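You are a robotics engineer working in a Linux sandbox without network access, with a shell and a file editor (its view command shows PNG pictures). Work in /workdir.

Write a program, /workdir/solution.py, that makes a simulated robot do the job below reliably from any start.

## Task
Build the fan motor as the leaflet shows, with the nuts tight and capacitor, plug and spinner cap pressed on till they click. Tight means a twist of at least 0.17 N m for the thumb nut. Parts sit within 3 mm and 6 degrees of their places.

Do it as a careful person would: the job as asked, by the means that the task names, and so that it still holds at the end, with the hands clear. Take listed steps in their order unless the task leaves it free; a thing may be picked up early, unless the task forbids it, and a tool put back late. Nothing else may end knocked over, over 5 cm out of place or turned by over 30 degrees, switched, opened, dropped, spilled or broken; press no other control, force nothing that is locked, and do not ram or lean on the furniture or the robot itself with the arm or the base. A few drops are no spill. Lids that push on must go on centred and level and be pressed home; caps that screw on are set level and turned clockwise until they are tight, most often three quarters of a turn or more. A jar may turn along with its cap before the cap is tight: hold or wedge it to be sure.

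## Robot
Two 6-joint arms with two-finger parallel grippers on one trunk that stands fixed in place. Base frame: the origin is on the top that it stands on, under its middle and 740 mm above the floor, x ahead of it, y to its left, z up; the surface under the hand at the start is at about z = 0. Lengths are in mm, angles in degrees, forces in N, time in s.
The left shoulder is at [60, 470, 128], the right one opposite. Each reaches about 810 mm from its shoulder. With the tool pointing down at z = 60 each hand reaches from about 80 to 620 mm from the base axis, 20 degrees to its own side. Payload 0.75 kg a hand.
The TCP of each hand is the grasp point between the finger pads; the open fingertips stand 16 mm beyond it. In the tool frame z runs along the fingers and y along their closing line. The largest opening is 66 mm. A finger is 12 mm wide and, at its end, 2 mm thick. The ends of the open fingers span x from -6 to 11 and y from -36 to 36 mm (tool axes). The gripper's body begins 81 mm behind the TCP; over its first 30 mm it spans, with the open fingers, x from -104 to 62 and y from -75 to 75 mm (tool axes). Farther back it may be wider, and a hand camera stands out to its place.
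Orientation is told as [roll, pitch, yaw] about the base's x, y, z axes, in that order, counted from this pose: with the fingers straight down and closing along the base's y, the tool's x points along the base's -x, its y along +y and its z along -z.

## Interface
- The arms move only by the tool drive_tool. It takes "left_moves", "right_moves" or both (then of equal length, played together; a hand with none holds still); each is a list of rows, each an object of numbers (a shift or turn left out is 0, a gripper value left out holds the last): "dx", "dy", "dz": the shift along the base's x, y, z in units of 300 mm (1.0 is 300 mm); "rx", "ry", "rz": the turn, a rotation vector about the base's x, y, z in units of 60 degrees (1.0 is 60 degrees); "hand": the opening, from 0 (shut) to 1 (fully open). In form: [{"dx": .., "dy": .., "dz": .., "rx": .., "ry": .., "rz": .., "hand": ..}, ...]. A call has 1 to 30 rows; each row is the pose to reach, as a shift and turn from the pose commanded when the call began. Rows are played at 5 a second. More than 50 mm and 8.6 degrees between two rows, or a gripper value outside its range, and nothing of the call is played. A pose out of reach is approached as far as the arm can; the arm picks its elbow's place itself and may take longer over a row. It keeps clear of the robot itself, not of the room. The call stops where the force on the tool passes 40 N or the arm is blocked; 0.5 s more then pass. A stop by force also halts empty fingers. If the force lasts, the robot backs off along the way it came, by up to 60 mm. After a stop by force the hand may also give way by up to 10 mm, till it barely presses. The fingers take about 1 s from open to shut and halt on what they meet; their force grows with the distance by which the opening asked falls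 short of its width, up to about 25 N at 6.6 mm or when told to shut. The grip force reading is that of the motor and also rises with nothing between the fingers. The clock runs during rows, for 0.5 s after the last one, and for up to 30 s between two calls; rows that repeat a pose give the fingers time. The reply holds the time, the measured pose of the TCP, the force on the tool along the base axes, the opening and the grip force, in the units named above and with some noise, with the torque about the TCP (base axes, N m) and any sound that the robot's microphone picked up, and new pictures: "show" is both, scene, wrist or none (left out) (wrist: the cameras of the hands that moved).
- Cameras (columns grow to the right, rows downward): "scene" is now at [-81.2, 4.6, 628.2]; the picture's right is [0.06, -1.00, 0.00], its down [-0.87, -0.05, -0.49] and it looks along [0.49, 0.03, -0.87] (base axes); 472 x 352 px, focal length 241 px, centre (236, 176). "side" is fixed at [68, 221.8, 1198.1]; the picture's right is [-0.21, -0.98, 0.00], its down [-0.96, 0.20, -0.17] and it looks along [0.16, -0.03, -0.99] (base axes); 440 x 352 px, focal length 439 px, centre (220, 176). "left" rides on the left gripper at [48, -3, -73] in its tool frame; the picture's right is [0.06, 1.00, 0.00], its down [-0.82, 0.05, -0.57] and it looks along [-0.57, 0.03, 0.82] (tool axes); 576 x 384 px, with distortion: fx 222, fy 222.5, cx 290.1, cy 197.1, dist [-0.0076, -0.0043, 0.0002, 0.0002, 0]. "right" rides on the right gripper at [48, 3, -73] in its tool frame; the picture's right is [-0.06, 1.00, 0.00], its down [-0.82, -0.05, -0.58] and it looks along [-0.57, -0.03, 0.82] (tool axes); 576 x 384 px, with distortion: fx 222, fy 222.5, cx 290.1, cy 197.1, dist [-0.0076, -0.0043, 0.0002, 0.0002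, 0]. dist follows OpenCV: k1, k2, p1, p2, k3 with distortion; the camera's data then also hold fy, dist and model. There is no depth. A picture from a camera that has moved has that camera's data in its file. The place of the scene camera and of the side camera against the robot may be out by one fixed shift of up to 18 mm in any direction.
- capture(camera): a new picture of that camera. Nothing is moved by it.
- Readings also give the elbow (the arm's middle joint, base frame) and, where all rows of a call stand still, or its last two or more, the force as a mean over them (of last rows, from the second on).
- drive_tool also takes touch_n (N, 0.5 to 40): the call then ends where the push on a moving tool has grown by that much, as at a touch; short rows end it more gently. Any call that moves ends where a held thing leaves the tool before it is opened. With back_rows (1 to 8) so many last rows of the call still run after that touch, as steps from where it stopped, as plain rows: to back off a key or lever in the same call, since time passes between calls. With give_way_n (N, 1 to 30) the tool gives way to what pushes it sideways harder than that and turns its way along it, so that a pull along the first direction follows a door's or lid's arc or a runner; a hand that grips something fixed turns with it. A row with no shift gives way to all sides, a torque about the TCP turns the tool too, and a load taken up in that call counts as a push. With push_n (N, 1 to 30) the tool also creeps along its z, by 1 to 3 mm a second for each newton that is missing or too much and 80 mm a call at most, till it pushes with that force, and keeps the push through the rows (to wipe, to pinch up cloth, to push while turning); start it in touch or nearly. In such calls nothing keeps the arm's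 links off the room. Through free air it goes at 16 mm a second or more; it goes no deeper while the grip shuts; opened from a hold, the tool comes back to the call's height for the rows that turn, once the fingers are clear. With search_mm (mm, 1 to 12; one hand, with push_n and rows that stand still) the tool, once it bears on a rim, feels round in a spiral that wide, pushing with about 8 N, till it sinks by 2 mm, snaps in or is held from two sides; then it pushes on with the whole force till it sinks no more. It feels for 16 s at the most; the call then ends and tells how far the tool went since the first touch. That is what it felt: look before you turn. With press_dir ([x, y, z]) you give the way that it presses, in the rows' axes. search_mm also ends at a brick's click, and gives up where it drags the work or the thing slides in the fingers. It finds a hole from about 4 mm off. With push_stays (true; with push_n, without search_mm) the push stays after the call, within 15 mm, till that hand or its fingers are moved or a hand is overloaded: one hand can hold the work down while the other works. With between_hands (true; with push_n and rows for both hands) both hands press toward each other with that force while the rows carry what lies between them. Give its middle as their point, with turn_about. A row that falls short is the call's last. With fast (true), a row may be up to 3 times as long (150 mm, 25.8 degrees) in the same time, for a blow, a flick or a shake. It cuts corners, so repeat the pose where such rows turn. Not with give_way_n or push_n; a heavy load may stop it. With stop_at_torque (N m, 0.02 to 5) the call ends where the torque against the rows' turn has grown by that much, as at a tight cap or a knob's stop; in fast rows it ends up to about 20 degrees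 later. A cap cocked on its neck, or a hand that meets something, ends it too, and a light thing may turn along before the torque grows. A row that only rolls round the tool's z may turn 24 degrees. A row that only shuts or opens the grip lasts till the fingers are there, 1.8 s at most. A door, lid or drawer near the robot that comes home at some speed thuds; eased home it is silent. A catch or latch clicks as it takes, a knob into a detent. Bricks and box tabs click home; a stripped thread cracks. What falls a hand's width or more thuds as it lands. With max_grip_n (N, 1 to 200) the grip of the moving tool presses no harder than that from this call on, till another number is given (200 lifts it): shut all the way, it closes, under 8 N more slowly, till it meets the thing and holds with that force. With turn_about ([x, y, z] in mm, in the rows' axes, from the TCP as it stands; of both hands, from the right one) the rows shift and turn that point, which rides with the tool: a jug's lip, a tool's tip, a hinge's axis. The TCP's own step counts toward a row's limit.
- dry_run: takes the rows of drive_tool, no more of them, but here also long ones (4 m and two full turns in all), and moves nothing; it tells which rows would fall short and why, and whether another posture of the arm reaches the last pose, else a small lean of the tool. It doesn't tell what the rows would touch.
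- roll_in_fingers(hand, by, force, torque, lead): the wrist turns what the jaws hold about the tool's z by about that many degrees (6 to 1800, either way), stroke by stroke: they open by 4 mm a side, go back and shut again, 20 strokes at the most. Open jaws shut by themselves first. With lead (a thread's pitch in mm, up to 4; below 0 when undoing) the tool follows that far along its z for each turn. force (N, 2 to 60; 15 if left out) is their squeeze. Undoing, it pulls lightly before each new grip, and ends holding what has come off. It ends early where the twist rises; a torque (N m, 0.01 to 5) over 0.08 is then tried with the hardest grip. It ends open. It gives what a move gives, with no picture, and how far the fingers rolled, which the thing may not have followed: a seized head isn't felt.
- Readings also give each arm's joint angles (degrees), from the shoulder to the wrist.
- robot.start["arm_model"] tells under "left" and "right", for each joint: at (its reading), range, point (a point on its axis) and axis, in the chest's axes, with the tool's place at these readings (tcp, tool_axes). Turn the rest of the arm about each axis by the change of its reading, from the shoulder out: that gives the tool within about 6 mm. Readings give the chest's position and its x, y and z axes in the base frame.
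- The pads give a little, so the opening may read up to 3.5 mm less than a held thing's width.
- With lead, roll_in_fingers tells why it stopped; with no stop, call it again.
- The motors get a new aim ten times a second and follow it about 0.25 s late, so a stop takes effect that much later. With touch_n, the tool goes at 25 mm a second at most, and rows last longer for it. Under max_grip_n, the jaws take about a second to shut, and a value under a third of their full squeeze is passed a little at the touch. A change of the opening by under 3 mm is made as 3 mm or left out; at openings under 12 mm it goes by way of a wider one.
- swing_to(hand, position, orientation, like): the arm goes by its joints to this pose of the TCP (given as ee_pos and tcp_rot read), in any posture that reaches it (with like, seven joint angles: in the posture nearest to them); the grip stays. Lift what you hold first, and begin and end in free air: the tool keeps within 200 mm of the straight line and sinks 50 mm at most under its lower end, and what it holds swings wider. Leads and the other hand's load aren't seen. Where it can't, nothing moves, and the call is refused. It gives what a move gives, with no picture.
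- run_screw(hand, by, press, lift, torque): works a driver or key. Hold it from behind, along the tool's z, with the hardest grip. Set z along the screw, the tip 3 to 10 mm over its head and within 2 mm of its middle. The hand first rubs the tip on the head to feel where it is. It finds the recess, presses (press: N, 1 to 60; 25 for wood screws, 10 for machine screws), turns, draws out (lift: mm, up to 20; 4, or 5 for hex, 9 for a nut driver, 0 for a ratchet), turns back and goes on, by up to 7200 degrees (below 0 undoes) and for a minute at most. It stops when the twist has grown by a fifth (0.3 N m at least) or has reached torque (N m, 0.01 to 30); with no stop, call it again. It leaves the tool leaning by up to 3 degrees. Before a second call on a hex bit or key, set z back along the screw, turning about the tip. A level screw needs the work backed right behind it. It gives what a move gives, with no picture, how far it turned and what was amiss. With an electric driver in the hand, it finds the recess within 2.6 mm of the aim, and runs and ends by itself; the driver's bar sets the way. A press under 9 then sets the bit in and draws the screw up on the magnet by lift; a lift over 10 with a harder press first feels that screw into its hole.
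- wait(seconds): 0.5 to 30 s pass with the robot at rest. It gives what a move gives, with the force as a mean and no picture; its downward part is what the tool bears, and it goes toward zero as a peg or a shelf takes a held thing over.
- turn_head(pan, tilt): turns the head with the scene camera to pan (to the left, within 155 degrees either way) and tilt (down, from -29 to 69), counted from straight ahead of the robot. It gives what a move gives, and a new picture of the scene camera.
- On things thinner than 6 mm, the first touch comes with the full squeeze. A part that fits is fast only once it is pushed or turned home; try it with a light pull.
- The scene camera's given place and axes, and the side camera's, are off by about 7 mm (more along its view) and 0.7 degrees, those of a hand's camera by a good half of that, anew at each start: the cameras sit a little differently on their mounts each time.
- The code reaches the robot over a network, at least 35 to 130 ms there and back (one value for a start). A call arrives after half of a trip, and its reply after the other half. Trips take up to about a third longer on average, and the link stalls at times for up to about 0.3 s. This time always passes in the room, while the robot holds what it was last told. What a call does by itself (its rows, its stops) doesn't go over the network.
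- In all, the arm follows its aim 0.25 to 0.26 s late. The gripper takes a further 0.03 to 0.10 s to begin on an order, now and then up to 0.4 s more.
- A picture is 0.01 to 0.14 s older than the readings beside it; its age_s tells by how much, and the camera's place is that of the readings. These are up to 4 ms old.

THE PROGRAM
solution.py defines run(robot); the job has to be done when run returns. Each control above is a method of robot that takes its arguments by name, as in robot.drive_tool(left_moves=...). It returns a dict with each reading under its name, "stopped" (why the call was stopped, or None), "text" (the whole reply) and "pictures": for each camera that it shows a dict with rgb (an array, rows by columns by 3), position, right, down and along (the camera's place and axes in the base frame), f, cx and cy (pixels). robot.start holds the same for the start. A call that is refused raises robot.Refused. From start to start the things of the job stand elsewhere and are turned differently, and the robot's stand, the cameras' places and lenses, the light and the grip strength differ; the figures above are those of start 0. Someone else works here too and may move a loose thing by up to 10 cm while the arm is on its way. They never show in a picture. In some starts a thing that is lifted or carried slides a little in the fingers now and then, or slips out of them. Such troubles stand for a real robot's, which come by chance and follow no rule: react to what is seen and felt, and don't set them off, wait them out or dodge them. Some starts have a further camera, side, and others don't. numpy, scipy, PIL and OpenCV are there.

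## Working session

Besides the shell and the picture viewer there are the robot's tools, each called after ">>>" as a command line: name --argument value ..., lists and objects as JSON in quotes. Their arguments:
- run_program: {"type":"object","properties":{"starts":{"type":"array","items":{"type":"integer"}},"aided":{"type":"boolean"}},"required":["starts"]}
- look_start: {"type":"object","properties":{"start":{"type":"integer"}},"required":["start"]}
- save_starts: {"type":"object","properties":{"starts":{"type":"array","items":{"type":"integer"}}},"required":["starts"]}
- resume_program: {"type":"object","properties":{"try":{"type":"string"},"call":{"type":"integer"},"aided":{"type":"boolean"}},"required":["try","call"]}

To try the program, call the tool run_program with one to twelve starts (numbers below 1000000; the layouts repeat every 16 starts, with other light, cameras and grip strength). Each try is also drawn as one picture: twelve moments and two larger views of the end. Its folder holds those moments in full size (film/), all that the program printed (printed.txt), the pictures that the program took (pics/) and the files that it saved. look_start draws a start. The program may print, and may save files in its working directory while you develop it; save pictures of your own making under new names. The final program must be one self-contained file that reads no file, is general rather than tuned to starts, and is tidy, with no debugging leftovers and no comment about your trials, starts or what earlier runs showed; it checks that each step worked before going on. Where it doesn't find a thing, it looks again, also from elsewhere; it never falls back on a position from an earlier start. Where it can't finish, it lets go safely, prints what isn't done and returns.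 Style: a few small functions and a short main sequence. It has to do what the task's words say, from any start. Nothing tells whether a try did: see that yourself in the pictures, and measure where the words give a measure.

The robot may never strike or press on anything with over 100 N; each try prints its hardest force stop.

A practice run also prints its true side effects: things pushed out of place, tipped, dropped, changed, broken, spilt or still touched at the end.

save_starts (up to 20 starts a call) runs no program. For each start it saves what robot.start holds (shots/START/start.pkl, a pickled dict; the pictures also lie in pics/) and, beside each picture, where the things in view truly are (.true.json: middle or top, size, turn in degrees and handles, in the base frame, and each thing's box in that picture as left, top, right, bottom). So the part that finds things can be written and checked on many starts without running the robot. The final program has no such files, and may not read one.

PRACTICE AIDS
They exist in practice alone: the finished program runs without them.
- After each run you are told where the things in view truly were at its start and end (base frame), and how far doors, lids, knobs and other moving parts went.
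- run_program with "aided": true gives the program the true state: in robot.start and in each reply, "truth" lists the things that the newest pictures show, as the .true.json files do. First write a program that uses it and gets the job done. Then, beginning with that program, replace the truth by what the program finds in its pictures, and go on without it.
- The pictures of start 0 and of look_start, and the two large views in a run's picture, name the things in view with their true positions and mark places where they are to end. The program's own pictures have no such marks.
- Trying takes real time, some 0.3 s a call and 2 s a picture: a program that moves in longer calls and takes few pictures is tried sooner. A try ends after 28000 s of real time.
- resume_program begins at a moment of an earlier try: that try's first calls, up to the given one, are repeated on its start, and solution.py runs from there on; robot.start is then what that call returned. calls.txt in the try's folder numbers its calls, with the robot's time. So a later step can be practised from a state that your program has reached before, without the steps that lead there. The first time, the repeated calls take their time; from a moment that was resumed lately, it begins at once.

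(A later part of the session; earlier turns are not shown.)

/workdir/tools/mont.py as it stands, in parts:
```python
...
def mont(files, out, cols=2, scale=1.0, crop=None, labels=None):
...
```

View /workdir/view/a.png

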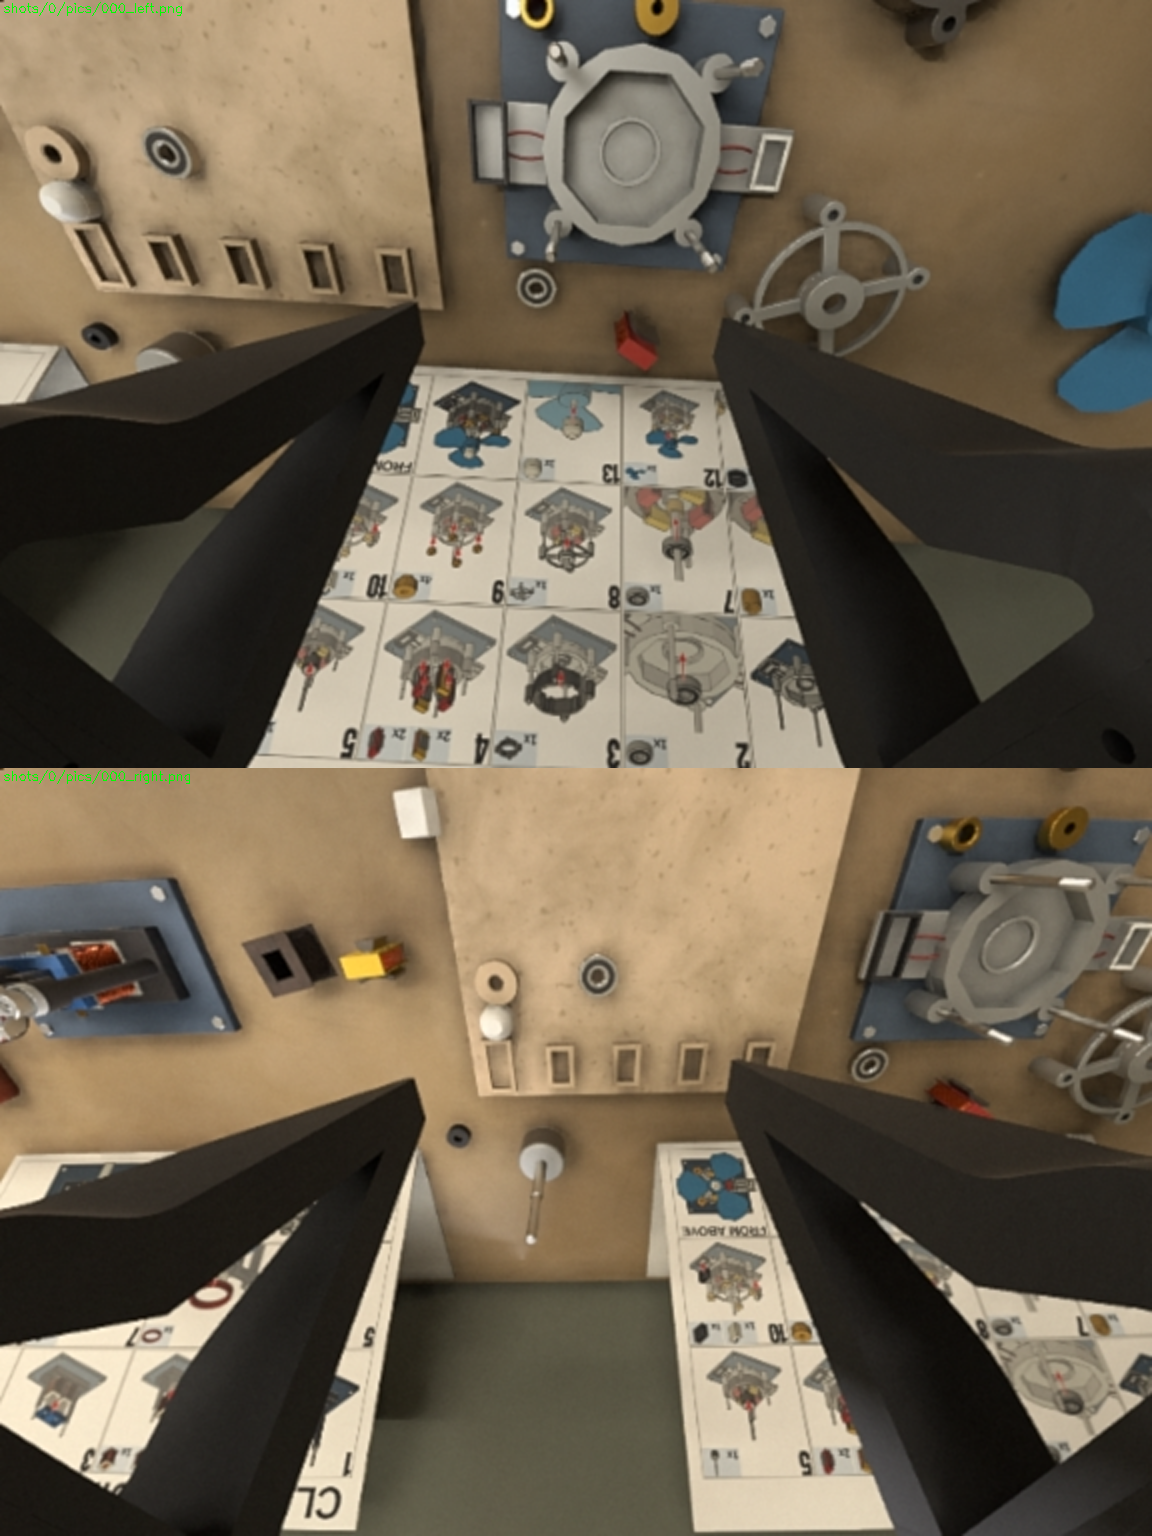

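```bash
cd /workdir; mkdir -p exp; cat > exp/lib0.py <<'E'
import numpy as np, pickle, time
from scipy.spatial.transform import Rotation as Rot
R0=np.diag([-1.,1,-1])
def rpy(r,p,y): return Rot.from_euler('xyz',[r,p,y],degrees=True).as_matrix()@R0
LOG=[]
class Bot:
    def __init__(s,robot):
        s.r=robot; s.last=robot.start; LOG.append(('start',{},robot.start))
    def call(s,name,**kw):
        o=getattr(s.r,name)(**kw)
        LOG.append((name,kw,o))
        if 'left_ee_pos' in o: s.last=o
        return o
    def pose(s,h):
        return np.array(s.last[h+'_ee_pos']), rpy(*s.last[h+'_tcp_rot'])
    def rel(s,h,d=(0,0,0),rv=(0,0,0),hand=None,step=35,hold=1,**kw):
        d=np.array(d,float); rv=np.array(rv,float)
        n=int(max(1,np.ceil(np.linalg.norm(d)/step),np.ceil(np.linalg.norm(rv)/8)))
        rows=[]
        for i in list(range(1,n+1))+[n]*hold:
            a=d*i/n/300; b=rv*i/n/60
            r=dict(dx=float(a[0]),dy=float(a[1]),dz=float(a[2]),rx=float(b[0]),ry=float(b[1]),rz=float(b[2]))
            if hand is not None: r['hand']=hand
            rows.append(r)
        return s.call('drive_tool',**{h+'_moves':rows},**kw)
    def go(s,h,p,R=None,**kw):
        p0,R1=s.pose(h)
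        rv=np.zeros(3) if R is None else Rot.from_matrix(R@R1.T).as_rotvec(degrees=True)
        o=s.rel(h,np.array(p)-p0,rv,**kw)
        p1,R2=s.pose(h)
        print(h,'go',np.round(p,1),'err',(p1-p).round(1),'rot',None if R is None else Rot.from_matrix(R2@R.T).as_rotvec(degrees=True).round(1),'F',o[h+'_ft_force'],o['stopped'],'t',o['time_s'])
        return o
def save():
    pickle.dump(LOG,open('log.pkl','wb'))
E
cat > exp/e1.py <<'E'
def run(robot):
    b=Bot(robot)
    try:
        b.go('right',[250,-350,300],rpy(0,0,0))
        R=rpy(0,-35,0)
        for z,ys in ((235,(270,190,110,30,-50)),(150,(-50,30,110,190,270))):
            for y in ys:
                x=522+z*0.26-38
                o=b.go('left',[x,y,z],R,show='wrist')
        R=rpy(0,-15,0)
        for y in (270,190,110,30,-50):
            o=b.go('left',[505,y,85],R,show='wrist')
        print(o['text'])
        b.go('left',[450,-50,200],rpy(0,0,0))
        o=b.call('capture',camera='scene'); print(o.keys(), o['text'])
    finally:
        save()
E
cat exp/lib0.py exp/e1.py > solution.py
```

```text
(no output)
```

>>> run_program --starts '[0]' --aided true

```text
start 0: the program ran to its end; ended at 23 s after 18 calls; force stops 0; side effects: none; picture: runs/002_start0/film.png
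truly, at the start (base frame, mm): motor bearing middle [335.0, -163.0, 17.0], turned -141.0 degrees; stator yoke middle [187.0, 283.0, 13.0], turned 146.0 degrees; red wound pole middle [444.0, 149.0, 26.0], turned -32.0 degrees; yellow wound pole middle [318.0, -324.0, 26.0], turned -176.0 degrees; red wound pole middle [172.0, -84.0, 26.0], turned -23.0 degrees; yellow wound pole middle [159.0, 16.0, 26.0], turned 40.0 degrees; rotor middle [487.0, -215.0, 71.0], turned 118.0 degrees; brass spacer middle [252.0, 72.0, 17.0], turned 73.0 degrees; motor bearing middle [415.0, 72.0, 5.0], turned 11.0 degrees; front end shield middle [401.0, 283.0, 19.0], turned 63.0 degrees; drive collar middle [480.0, -298.0, 5.0], turned -21.0 degrees; fan impeller middle [407.0, 558.0, 13.0], turned 11.0 degrees; thumb nut middle [171.0, 77.0, 8.0], turned 36.0 degrees; thumb nut middle [249.0, 137.0, 18.0], turned 157.0 degrees; thumb nut middle [138.0, 135.0, 8.0], turned -25.0 degrees; thumb nut middle [203.0, 134.0, 8.0], turned 96.0 degrees
truly, at the end (base frame, mm): motor bearing middle [335.0, -163.0, 17.0], turned -141.0 degrees; stator yoke middle [187.0, 283.0, 13.0], turned 146.0 degrees; red wound pole middle [444.0, 149.0, 26.0], turned -32.0 degrees; yellow wound pole middle [318.0, -324.0, 26.0], turned -176.0 degrees; red wound pole middle [172.0, -84.0, 26.0], turned -23.0 degrees; yellow wound pole middle [159.0, 16.0, 26.0], turned 40.0 degrees; rotor middle [487.0, -215.0, 71.0], turned 118.0 degrees; brass spacer middle [252.0, 72.0, 17.0], turned 73.0 degrees; motor bearing middle [415.0, 72.0, 5.0], turned 11.0 degrees; front end shield middle [401.0, 283.0, 19.0], turned 63.0 degrees; drive collar middle [480.0, -298.0, 5.0], turned -21.0 degrees; fan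 impeller middle [407.0, 558.0, 13.0], turned 11.0 degrees; thumb nut middle [171.0, 77.0, 8.0], turned 36.0 degrees; thumb nut middle [249.0, 137.0, 18.0], turned 157.0 degrees; thumb nut middle [138.0, 135.0, 8.0], turned -25.0 degrees; thumb nut middle [203.0, 134.0, 8.0], turned 96.0 degrees
rr [-0.4 -2.1 -9.2] rot [-0.1  1.2 -0.8] F [4.1, -2.7, 1.3] None t 4.4
left go [545.1 190.  235. ] err [-2.5  3.9 10.7] rot [-0.6 -0.9 -0.2] F [-3.8, 4.2, -2.3] None t 5.8
left go [545.1 110.  235. ] err [ 0.4 -1.3 -2.2] rot [ 0.3 -0.3 -0.1] F [-5.0, 6.4, -2.6] None t 7.2
left go [545.1  30.  235. ] err [ 2.  46.2 -2. ] rot [ 0.2 -0.1  0.4] F [-1.9, 2.4, 0.0] None t 8.3
left go [545.1 -50.  235. ] err [  2.  125.3  -2.4] rot [ 0.2 -0.1  0.4] F [-1.4, 1.6, 0.3] None t 9.1
left go [523. -50. 150.] err [ 20.8 117.2  76.4] rot [ 0.2 -0.2  0.1] F [-1.5, 1.0, 0.2] None t 9.9
left go [523.  30. 150.] err [ -1.2   3.2 -23.2] rot [1.5 1.2 0.2] F [6.2, -8.5, 1.0] None t 11.3
left go [523. 110. 150.] err [-0.2 -3.8  5.3] rot [-0.1  0.1  0. ] F [4.6, -4.6, 0.0] None t 12.7
left go [523. 190. 150.] err [ 2.2 -0.5  6.5] rot [-0.6  0.1 -0. ] F [4.8, -3.4, 1.0] None t 14.1
left go [523. 270. 150.] err [ 0.  -0.5  4.4] rot [-0.7 -0.2 -0.1] F [3.5, -2.7, 0.4] None t 15.5
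left go [505 270  85] err [-5.8  3.1 12. ] rot [-0.8 -1.6  0.2] F [-3.5, 2.0, -1.1] None t 16.9
left go [505 190  85] err [ 0.   1.  -1.6] rot [0.5 0.1 0. ] F [-4.1, 3.0, 0.0] None t 18.3
left go [505 110  85] err [ 1.4  0.7 -1.8] rot [-0.1  0.1 -0.3] F [-5.7, 4.5, -1.5] None t 19.7
left go [505  30  85] err [0.4 6.  0.8] rot [ 0.  -0.1  0.2] F [-2.7, 4.8, -1.0] None t 21.0
left go [505 -50  85] err [-0.2 85.4 -2.4] rot [0.3 0.2 0.5] F [0.1, 1.2, 1.7] None t 21.8
time_s: 21.8
left_ee_pos: [504.8, 35.4, 82.6]
left_tcp_rot: [0.3, -14.8, 0.4]
left_ft_force: [0.1, 1.2, 1.7]
left_wrist_torque: [-0.07, -0.06, -0.02]
left_finger_gap: 66.1
left_finger_force: 0.0
left_joint angles: [47.9, 63.3, 0.0, 14.0, -11.2, 92.9, 46.8]
left_elbow: [258.0, 251.0, 209.9]
left hand out of reach, approached as far as the arm can: row 1 (row 1: the arm is stretched; short by 28.0 mm and 0.0 degrees)
right_ee_pos: [249.4, -351.1, 301.5]
right_tcp_rot: [0.2, 0.3, -0.3]
right_ft_force: [0.5, 0.4, 0.7]
right_wrist_torque: [0.02, -0.03, 0.0]
right_finger_gap: 66.1
right_finger_force: 0.2
right_joint angles: [31.8, -23.7, 0.0, 99.3, 0.4, 104.6, 32.1]
right_elbow: [3.9, -505.2, 427.1]
left joints allow a turn about the tool's z of: [220.0, -120.0]
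chest position: [0.1, 0.1, 127.9]
chest axes: [[1.0, 0.0, 0.0], [0.0, 1.0, 0.0], [0.0, 0.0, 1.0]]
head pan, tilt: [3.3, 60.5]
left go [450 -50 200] err [  53.4   84.4 -115.9] rot [  0.3 -14.9   0.4] F [-0.7, 2.2, 0.9] None t 22.6
dict_keys(['stopped', 'text', 'taken', 'truth', 'pictures']) taken
```

```bash
cd /workdir; ls runs/002_start0 runs/002_start0/pics | head -70 | tr '\n' ' '; cat runs/002_start0/calls.txt | cut -c1-200 | head -8; python3 - <<'E'
import cv2,sys,glob
sys.path.insert(0,'tools')
from mont import mont
fs=sorted(glob.glob('runs/002_start0/pics/*left.png'))
print(fs)
ims=[cv2.rotate(cv2.imread(f),cv2.ROTATE_180) for f in fs]
mont(ims[1:],'view/a.png',3,1.0,labels=[f[-12:] for f in fs[1:]])
E
```

```text
runs/002_start0: calls.txt film film.png log.pkl pics printed.txt solution.py  runs/002_start0/pics: 000_left.json 000_left.png 000_right.json 000_right.png 000_scene.json 000_scene.png 000_side.json 000_side.png 002_left.json 002_left.png 003_left.json 003_left.png 005_left.json 005_left.png 006_left.json 006_left.png 007_left.json 007_left.png 008_left.json 008_left.png 009_left.json 009_left.png 011_left.json 011_left.png 012_left.json 012_left.png 013_left.json 013_left.png 014_left.json 014_left.png 016_left.json 016_left.png 017_left.json 017_left.png 018_left.json 018_left.png 019_left.json 019_left.png 022_scene.json 022_scene.png 1 2.0 s drive_tool
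2 4.4 s drive_tool
3 5.8 s drive_tool
4 7.2 s drive_tool
5 8.3 s drive_tool
6 9.1 s drive_tool
7 9.9 s drive_tool
8 11.3 s drive_tool
['runs/002_start0/pics/000_left.png', 'runs/002_start0/pics/002_left.png', 'runs/002_start0/pics/003_left.png', 'runs/002_start0/pics/005_left.png', 'runs/002_start0/pics/006_left.png', 'runs/002_start0/pics/007_left.png', 'runs/002_start0/pics/008_left.png', 'runs/002_start0/pics/009_left.png', 'runs/002_start0/pics/011_left.png', 'runs/002_start0/pics/012_left.png', 'runs/002_start0/pics/013_left.png', 'runs/002_start0/pics/014_left.png', 'runs/002_start0/pics/016_left.png', 'runs/002_start0/pics/017_left.png', 'runs/002_start0/pics/018_left.png', 'runs/002_start0/pics/019_left.png']
```

View /workdir/view/a.png

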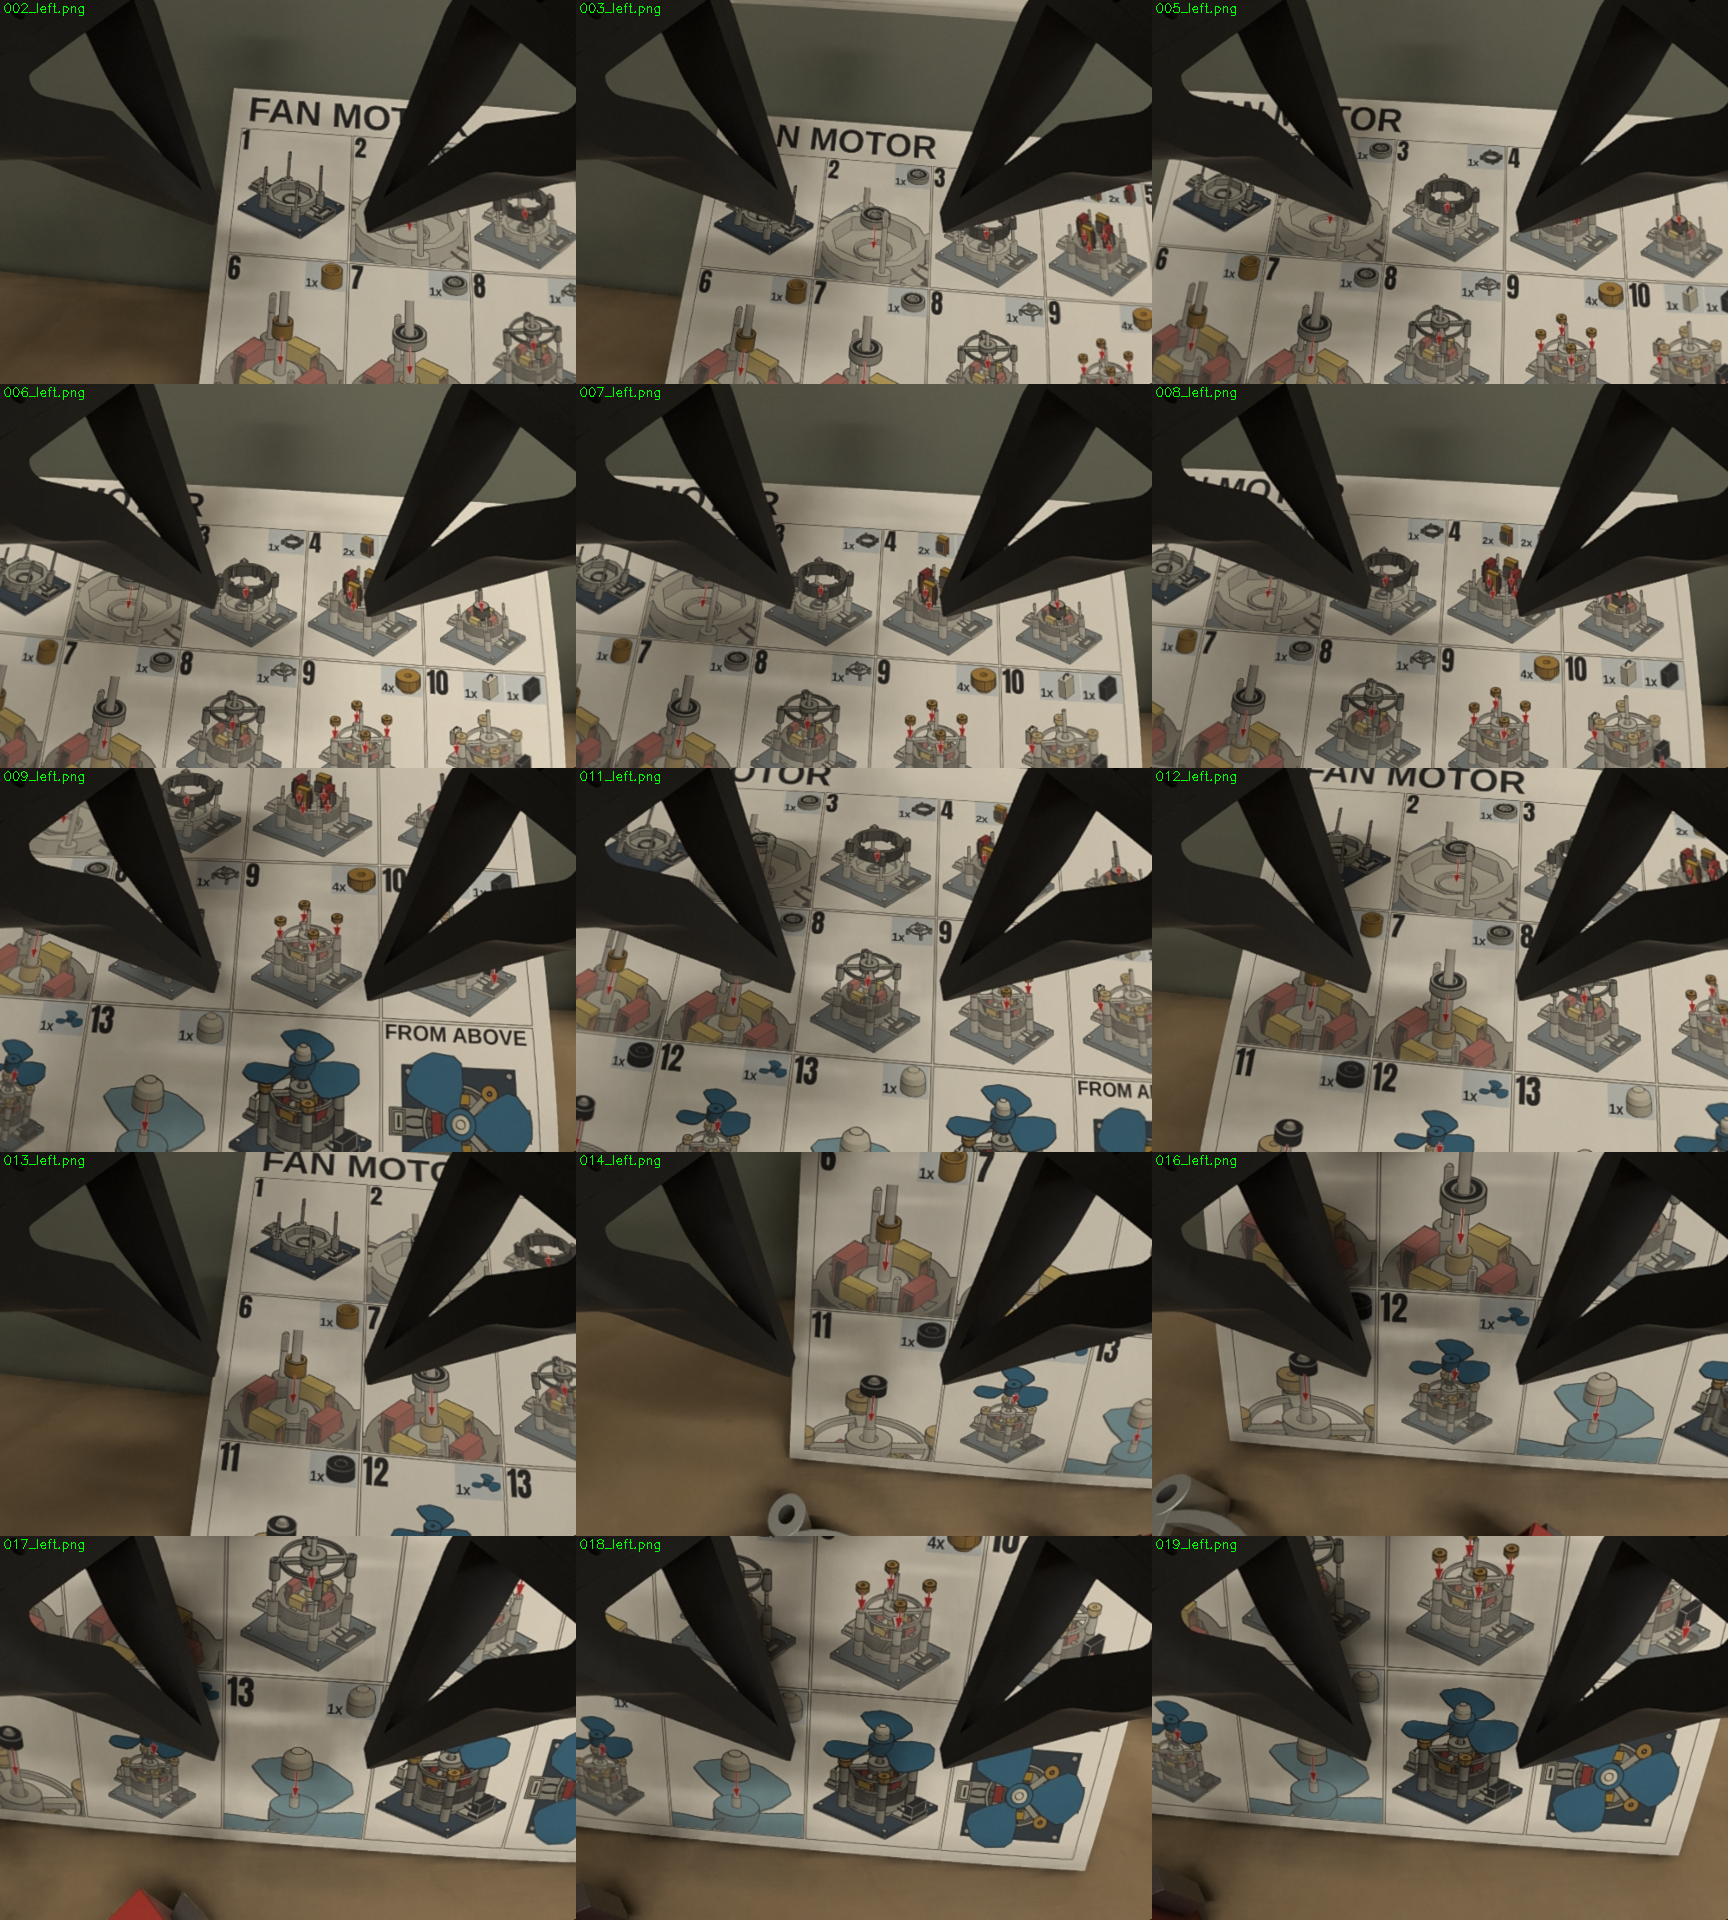

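```bash
cd /workdir; python3 - <<'E'
import cv2,sys,glob,numpy as np
sys.path.insert(0,'tools')
from mont import mont
def c(n,x,y,w=160,h=160):
    im=cv2.rotate(cv2.imread(f'runs/002_start0/pics/{n:03d}_left.png'),cv2.ROTATE_180)
    im=np.pad(im,((0,100),(0,100),(0,0)))
    return cv2.convertScaleAbs(im[y:y+h,x:x+w],alpha=1.35)
ims=[c(2,215,120),c(5,225,135),c(8,275,125),c(8,395,135),c(17,215,0),c(18,225,0),c(7,425,260),c(11,420,150),c(18,225,160),c(18,365,175),c(14,220,165),c(16,220,0)]
mont(ims,'view/a.png',4,3.0,labels=['']*12)
E
```

```text
(no output)
```

View /workdir/view/a.png

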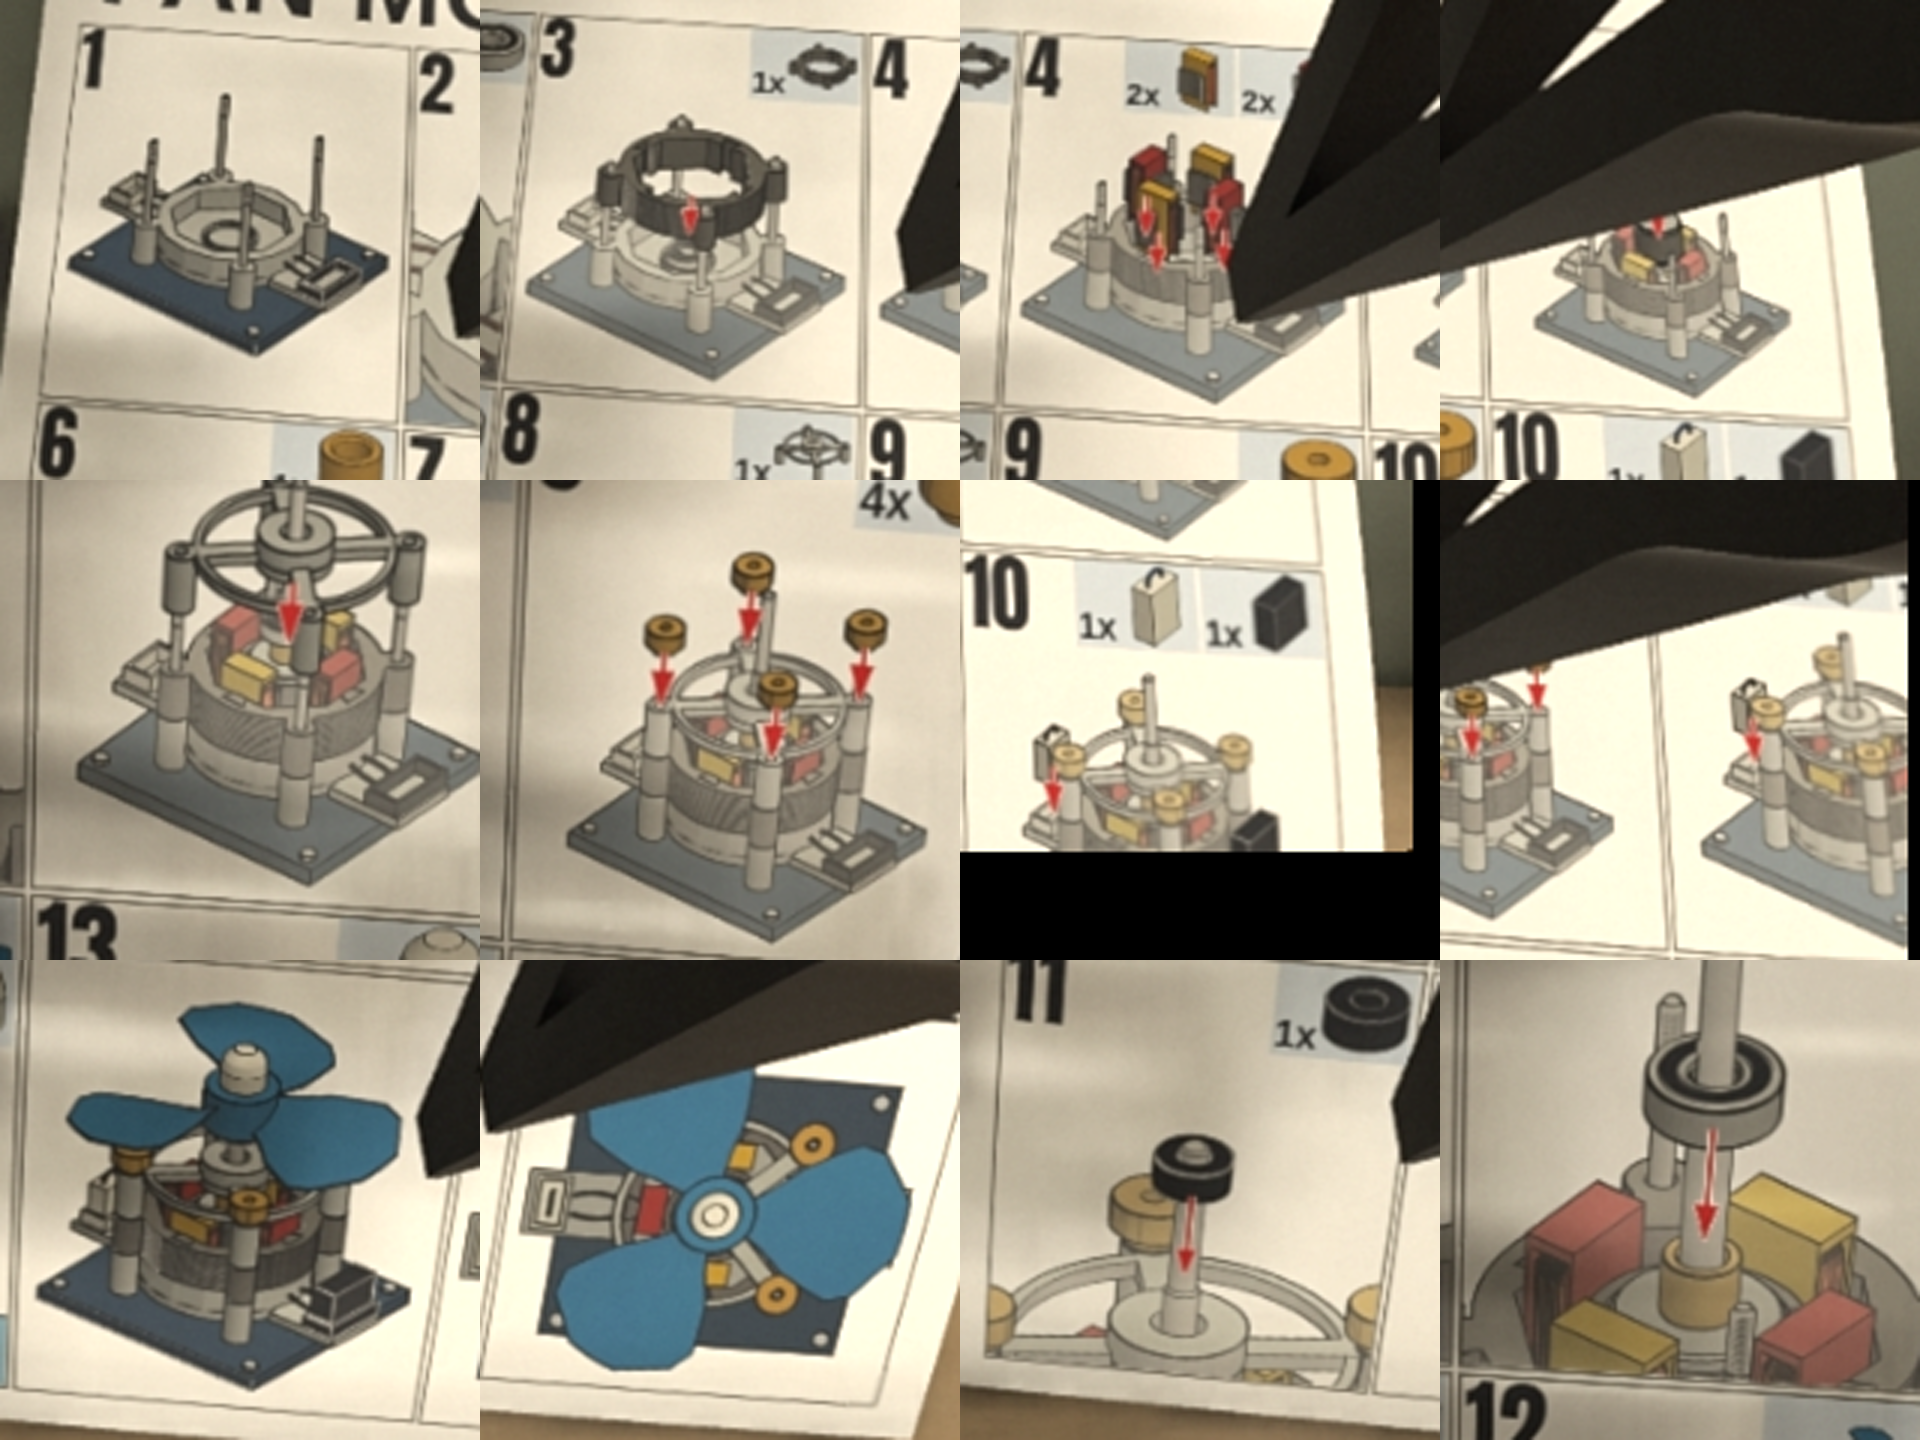

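```bash
cd /workdir; python3 - <<'E'
import pickle,numpy as np,json
from scipy.optimize import least_squares
from scipy.spatial.transform import Rotation as Rot
s=pickle.load(open('shots/0/start.pkl','rb'))
p=s['pictures']['scene']; T=json.load(open('shots/0/pics/000_scene.true.json'))['things']
T=[t for t in T if max(t['size'])<60]
P=np.array([t['centre'] for t in T]); U=np.array([[(t['box'][0]+t['box'][2])/2,(t['box'][1]+t['box'][3])/2] for t in T])
R=np.array([p['right'],p['down'],p['along']]).T
def pr(x,P):
    Q=(P-p['position']-x[:3])@(Rot.from_rotvec(x[3:]).as_matrix()@R); return Q[:,:2]/Q[:,2:]*p['f']+[p['cx'],p['cy']]
r=least_squares(lambda x:np.r_[(pr(x,P)-U).ravel(),x[:3]/30],np.zeros(6)); print(r.x, r.fun.std())
def onz(u,v,z=0):
    d=Rot.from_rotvec(r.x[3:]).as_matrix()@R@[(u-p['cx'])/p['f'],(v-p['cy'])/p['f'],1]; o=p['position']+r.x[:3]; return (o+d*(z-o[2])/d[2]).round()
print(onz(322,143,22),onz(338.5,182.5,8),onz(297.5,213,8),onz(201.5,150,18))
for u,v in [(173,174),(226,175),(229,133),(180,133)]: print(onz(u,v,10))
E
cat > exp/e2.py <<'E'
def view(b,h,t,yaw,tilt,dist,off=0):
    # camera looks at t along its axis shifted by off degrees toward picture top
    R=rpy(0,-tilt,yaw); a=np.radians(35-off)
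    d=R@np.array([-np.sin(a),0,np.cos(a)])
    cam=np.array(t,float)-d*dist
    p=cam-R@np.array([48,0,-73.])
    return p,R
def shot(b,h,t,yaw,tilt,dist,off=0,up=None):
    p,R=view(b,h,t,yaw,tilt,dist,off)
    p0,_=b.pose(h)
    if up:
        b.go(h,[p0[0],p0[1],max(up,p0[2])]); b.go(h,[p[0],p[1],max(up,p[2])],R)
    b.go(h,p,R)
    o=b.go(h,p,R,show='wrist')
    print('SHOT',len(LOG)-1,h,t,yaw,tilt,dist)
def run(robot):
    b=Bot(robot)
    try:
        b.go('right',[250,-350,300],rpy(0,0,0))
        B=[322,136,30]
        for yaw,tilt,dist,off in [(0,0,190,30),(0,0,210,10),(-45,0,210,10),(-90,0,210,10),(-90,25,230,0),(-45,30,230,0),(0,30,230,0),(45,0,210,10),(90,0,200,20),(-130,0,210,10)]:
            shot(b,'left',B,yaw,tilt,dist,off,up=150)
        Y=[187,283,13]
        for yaw,tilt,dist,off in [(0,0,130,30),(0,0,150,10),(-60,0,150,10),(-60,30,170,0),(-120,0,150,10)]:
            shot(b,'left',Y,yaw,tilt,dist,off,up=130 if yaw==0 and off==30 else None)
        S=[401,283,25]
        for yaw,tilt,dist,off in [(0,0,130,30),(0,0,150,10),(30,30,170,0),(-90,35,170,0),(-90,0,150,10)]:
            shot(b,'left',S,yaw,tilt,dist,off,up=130)
        S=[407,558,13]
        for yaw,tilt,dist,off in [(0,0,190,25),(0,0,130,30),(0,0,150,10),(30,30,170,0),(90,35,170,0)]:
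            shot(b,'left',S,yaw,tilt,dist,off,up=130)
        S=[171,77,8]
        for yaw,tilt,dist,off in [(-45,0,115,25),(-45,35,150,10)]:
            shot(b,'left',S,yaw,tilt,dist,off,up=150 if tilt==0 else None)
        S=[159,16,30]
        for yaw,tilt,dist,off in [(-45,0,115,30),(-45,0,125,15),(-90,0,125,15),(-5,0,125,15),(-135,0,125,15),(-50,35,150,10)]:
            shot(b,'left',S,yaw,tilt,dist,off,up=90)
        b.go('left',[200,100,250],rpy(0,0,0)); b.go('left',[250,350,300],rpy(0,0,0))
        for S,vs in [([172,-84,30],[(67,0,115,30),(67,35,150,10),(20,35,150,10)]),([140,-143,8],[(0,0,110,25),(60,0,110,25),(120,0,110,25),(60,30,130,10)]),([240,-275,8],[(0,0,110,25),(60,0,110,25),(120,0,110,25),(90,30,130,10)]),([318,-324,30],[(90,0,125,15),(0,35,150,10),(90,35,150,10)]),([352,-252,22],[(0,0,115,25),(30,30,140,10)]),([335,-163,17],[(0,0,110,25),(30,30,140,10)]),([480,-298,5],[(0,0,110,25),(0,30,140,10)]),([487,-215,70],[(0,30,190,10),(30,35,190,10)])]:
            for i,(yaw,tilt,dist,off) in enumerate(vs):
                shot(b,'right',S,yaw,tilt,dist,off,up=100)
    finally:
        save()
E
cat exp/lib0.py exp/e2.py > solution.py
```

```text
[-2.62788230e+01 -5.00050968e-02  5.39799837e+00 -8.55799518e-03
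  5.68320604e-03  5.88990552e-04] 0.28682413495237297
[ 370. -245.   22.] [ 238. -283.    8.] [ 136. -156.    8.] [322. 132.  18.]
[235. 207.  10.]
[242.  50.  10.]
[401.  52.  10.]
[390. 213.  10.]
```

```bash
cd /workdir; sed -i 's/\[140,-143,8\]/[136,-156,8]/; s/\[240,-275,8\]/[238,-283,8]/; s/\[352,-252,22\]/[370,-245,22]/; s/B=\[322,136,30\]/B=[320,132,30]/' exp/e2.py; cat exp/lib0.py exp/e2.py > solution.py; python3 - <<'E'
exec(open('solution.py').read())
for t,a in [([171,77,8],(-45,0,115,25)),([171,77,8],(-45,35,150,10)),([159,16,30],(-45,0,125,15)),([320,132,30],(0,0,190,30)),([320,132,30],(0,30,230,0)),([136,-156,8],(60,30,130,10)),([487,-215,70],(0,30,190,10))]:
    print(view(None,None,t,*a)[0].round())
E
```

```text
[191.  57.  48.]
[137. 111.  51.]
[163.  12.  74.]
[351. 132. 146.]
[190. 132.  88.]
[ 122. -181.   43.]
[ 409. -215.  140.]
```

>>> run_program --starts '[0]' --aided true

```text
start 0: the program ran to its end; ended at 300 s after 213 calls; force stops 0; side effects: none; picture: runs/003_start0/film.png
truly, at the start (base frame, mm): motor bearing middle [335.0, -163.0, 17.0], turned -141.0 degrees; stator yoke middle [187.0, 283.0, 13.0], turned 146.0 degrees; red wound pole middle [444.0, 149.0, 26.0], turned -32.0 degrees; yellow wound pole middle [318.0, -324.0, 26.0], turned -176.0 degrees; red wound pole middle [172.0, -84.0, 26.0], turned -23.0 degrees; yellow wound pole middle [159.0, 16.0, 26.0], turned 40.0 degrees; rotor middle [487.0, -215.0, 71.0], turned 118.0 degrees; brass spacer middle [252.0, 72.0, 17.0], turned 73.0 degrees; motor bearing middle [415.0, 72.0, 5.0], turned 11.0 degrees; front end shield middle [401.0, 283.0, 19.0], turned 63.0 degrees; drive collar middle [480.0, -298.0, 5.0], turned -21.0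 degrees; fan impeller middle [407.0, 558.0, 13.0], turned 11.0 degrees; thumb nut middle [171.0, 77.0, 8.0], turned 36.0 degrees; thumb nut middle [249.0, 137.0, 18.0], turned 157.0 degrees; thumb nut middle [138.0, 135.0, 8.0], turned -25.0 degrees; thumb nut middle [203.0, 134.0, 8.0], turned 96.0 degrees
truly, at the end (base frame, mm): motor bearing middle [335.0, -163.0, 17.0], turned -141.0 degrees; stator yoke middle [187.0, 283.0, 13.0], turned 146.0 degrees; red wound pole middle [444.0, 149.0, 26.0], turned -32.0 degrees; yellow wound pole middle [370.0, -339.0, 26.0], turned -176.0 degrees; red wound pole middle [172.0, -84.0, 26.0], turned -23.0 degrees; yellow wound pole middle [147.0, 26.0, 14.0], turned 41.0 degrees; rotor middle [487.0, -215.0, 71.0], turned 118.0 degrees; brass spacer middle [252.0, 72.0, 17.0], turned 73.0 degrees; motor bearing middle [415.0, 72.0, 5.0], turned 11.0 degrees; front end shield middle [401.0, 283.0, 19.0], turned 63.0 degrees; drive collar middle [480.0, -298.0, 5.0], turned -21.0 degrees; fan impeller middle [407.0, 558.0, 13.0], turned 11.0 degrees; thumb nut middle [171.0, 77.0, 8.0], turned 36.0 degrees; thumb nut middle [249.0, 137.0, 18.0], turned 157.0 degrees; thumb nut middle [138.0, 135.0, 8.0], turned -25.0 degrees; thumb nut middle [203.0, 134.0, 8.0], turned 96.0 degrees
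163.    52.3] err [1.1 3.3 4.4] rot [ 0.3 -0.2 -0.5] F [0.6, -0.6, 1.3] None t 272.9
right go [ 363.9 -163.    52.3] err [ 0.4  0.9 -0. ] rot [ 0.1  0.1 -0.1] F [0.1, 0.5, 1.7] None t 273.9
SHOT 193 right [335, -163, 17] 0 0 110
right go [ 364.3 -162.1  100. ] err [ -3.7  -4.4 -21.6] rot None F [-1.1, -0.3, -2.3] None t 275.1
right go [ 303.3 -181.3  100. ] err [ 3.9  2.8 10.7] rot [1.1 0.  1.1] F [3.0, 2.8, 0.6] None t 277.1
right go [ 303.3 -181.3   58.1] err [ 0.9 -0.6  9.5] rot [ 1.3 -1.2  0.2] F [1.0, -0.5, 1.6] None t 278.4
right go [ 303.3 -181.3   58.1] err [-2.1 -2.6 -3.2] rot [-0.3  0.4 -0.1] F [-1.7, -2.1, 0.0] None t 279.3
SHOT 197 right [335, -163, 17] 30 30 140
right go [ 301.2 -183.9  100. ] err [ -1.5  -2.3 -11.6] rot None F [-0.1, -0.4, -2.6] None t 280.5
right go [ 508.9 -298.   100. ] err [-2.2  4.8  9.2] rot [ 0.5 -1.2 -0.3] F [-4.7, -2.6, -0.2] None t 282.7
right go [ 508.9 -298.    40.3] err [ 3.3  1.  12.2] rot [ 0.4 -1.  -0.8] F [-4.4, -0.7, 14.4] None t 283.9
right go [ 508.9 -298.    40.3] err [ 0.5  0.4 -1.1] rot [-0.   0.1  0.3] F [-0.9, 2.2, 6.7] None t 284.9
SHOT 201 right [480, -298, 5] 0 0 110
right go [ 509.4 -297.6  100. ] err [ -3.6  -1.5 -28.3] rot None F [-1.2, -0.7, -3.0] None t 286.1
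right go [ 443.4 -298.   100. ] err [ 4.7  0.9 11.9] rot [-0.3 -0.7  0.3] F [3.8, 2.0, 0.6] None t 287.9
right go [ 443.4 -298.    46.1] err [-0.3  2.1 14.3] rot [ 1.2 -2.   0.3] F [0.9, 0.5, 2.0] None t 289.2
right go [ 443.4 -298.    46.1] err [-3.7 -1.3 -3.5] rot [-0.2  0.4  0.1] F [-2.6, -1.8, 0.4] None t 290.2
SHOT 205 right [480, -298, 5] 0 30 140
right go [ 439.7 -299.3  100. ] err [ -0.7  -2.3 -14.9] rot None F [0.0, -0.7, -3.6] None t 291.4
right go [ 409.4 -215.   139.8] err [ 4.1 -1.1  1.7] rot [ 0.2 -0.8  0. ] F [-0.3, -0.9, -2.5] None t 292.9
right go [ 409.4 -215.   139.8] err [0.5 0.8 1.4] rot [-0.2 -0.4  0.2] F [-0.1, -0.5, -2.4] None t 293.9
right go [ 409.4 -215.   139.8] err [-0.5  0.8  0.9] rot [ 0.1 -0.1 -0.2] F [0.9, -0.6, -1.0] None t 294.9
SHOT 209 right [487, -215, 70] 0 30 190
right go [ 408.9 -214.2  140.7] err [0.  0.  0.2] rot None F [0.1, -0.3, -0.6] None t 295.9
right go [ 414.8 -256.7  132.7] err [0.2 2.3 1.7] rot [ 0.5  1.5 -0. ] F [4.6, 2.6, 0.3] None t 297.5
right go [ 414.8 -256.7  132.7] err [ 0.6 -0.8 -0.9] rot [0.1 0.  0.1] F [5.4, 0.9, -0.6] None t 298.7
right go [ 414.8 -256.7  132.7] err [ 0.2 -0.5 -0.4] rot [ 0.2 -0.   0.1] F [3.7, 2.5, -0.2] None t 299.7
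SHOT 213 right [487, -215, 70] 30 35 190
```

```bash
cd /workdir; cat > tools/shots.py <<'E'
import pickle,sys,cv2,re
sys.path.insert(0,'/workdir/tools')
from mont import mont
def load(run):
    L=pickle.load(open(f'/workdir/runs/{run}/log.pkl','rb'))
    return L
def shots(run):
    L=load(run); out=[]
    for l in open(f'/workdir/runs/{run}/printed.txt'):
        if l.startswith('SHOT'):
            a=l.split(); i=int(a[1]); out.append((i,a[2],L[i][2]['pictures'][a[2]],l.strip()[5:]))
    return out
E
python3 - <<'E'
import sys; sys.path.insert(0,'tools')
from shots import *
S=shots('003_start0')
print(len(S))
ims=[s[2]['rgb'][::-1,::-1,::-1] for s in S]
mont(ims[:10],'view/a.png',3,1.5,crop=(80,84,496,384),labels=[s[3] for s in S[:10]])
mont(ims[10:25],'view/b.png',4,1.4,crop=(120,124,456,384),labels=[s[3] for s in S[10:25]])
mont(ims[25:],'view/c.png',6,2,crop=(205,190,365,384),labels=[s[3] for s in S[25:]])
E
```

```text
55
```

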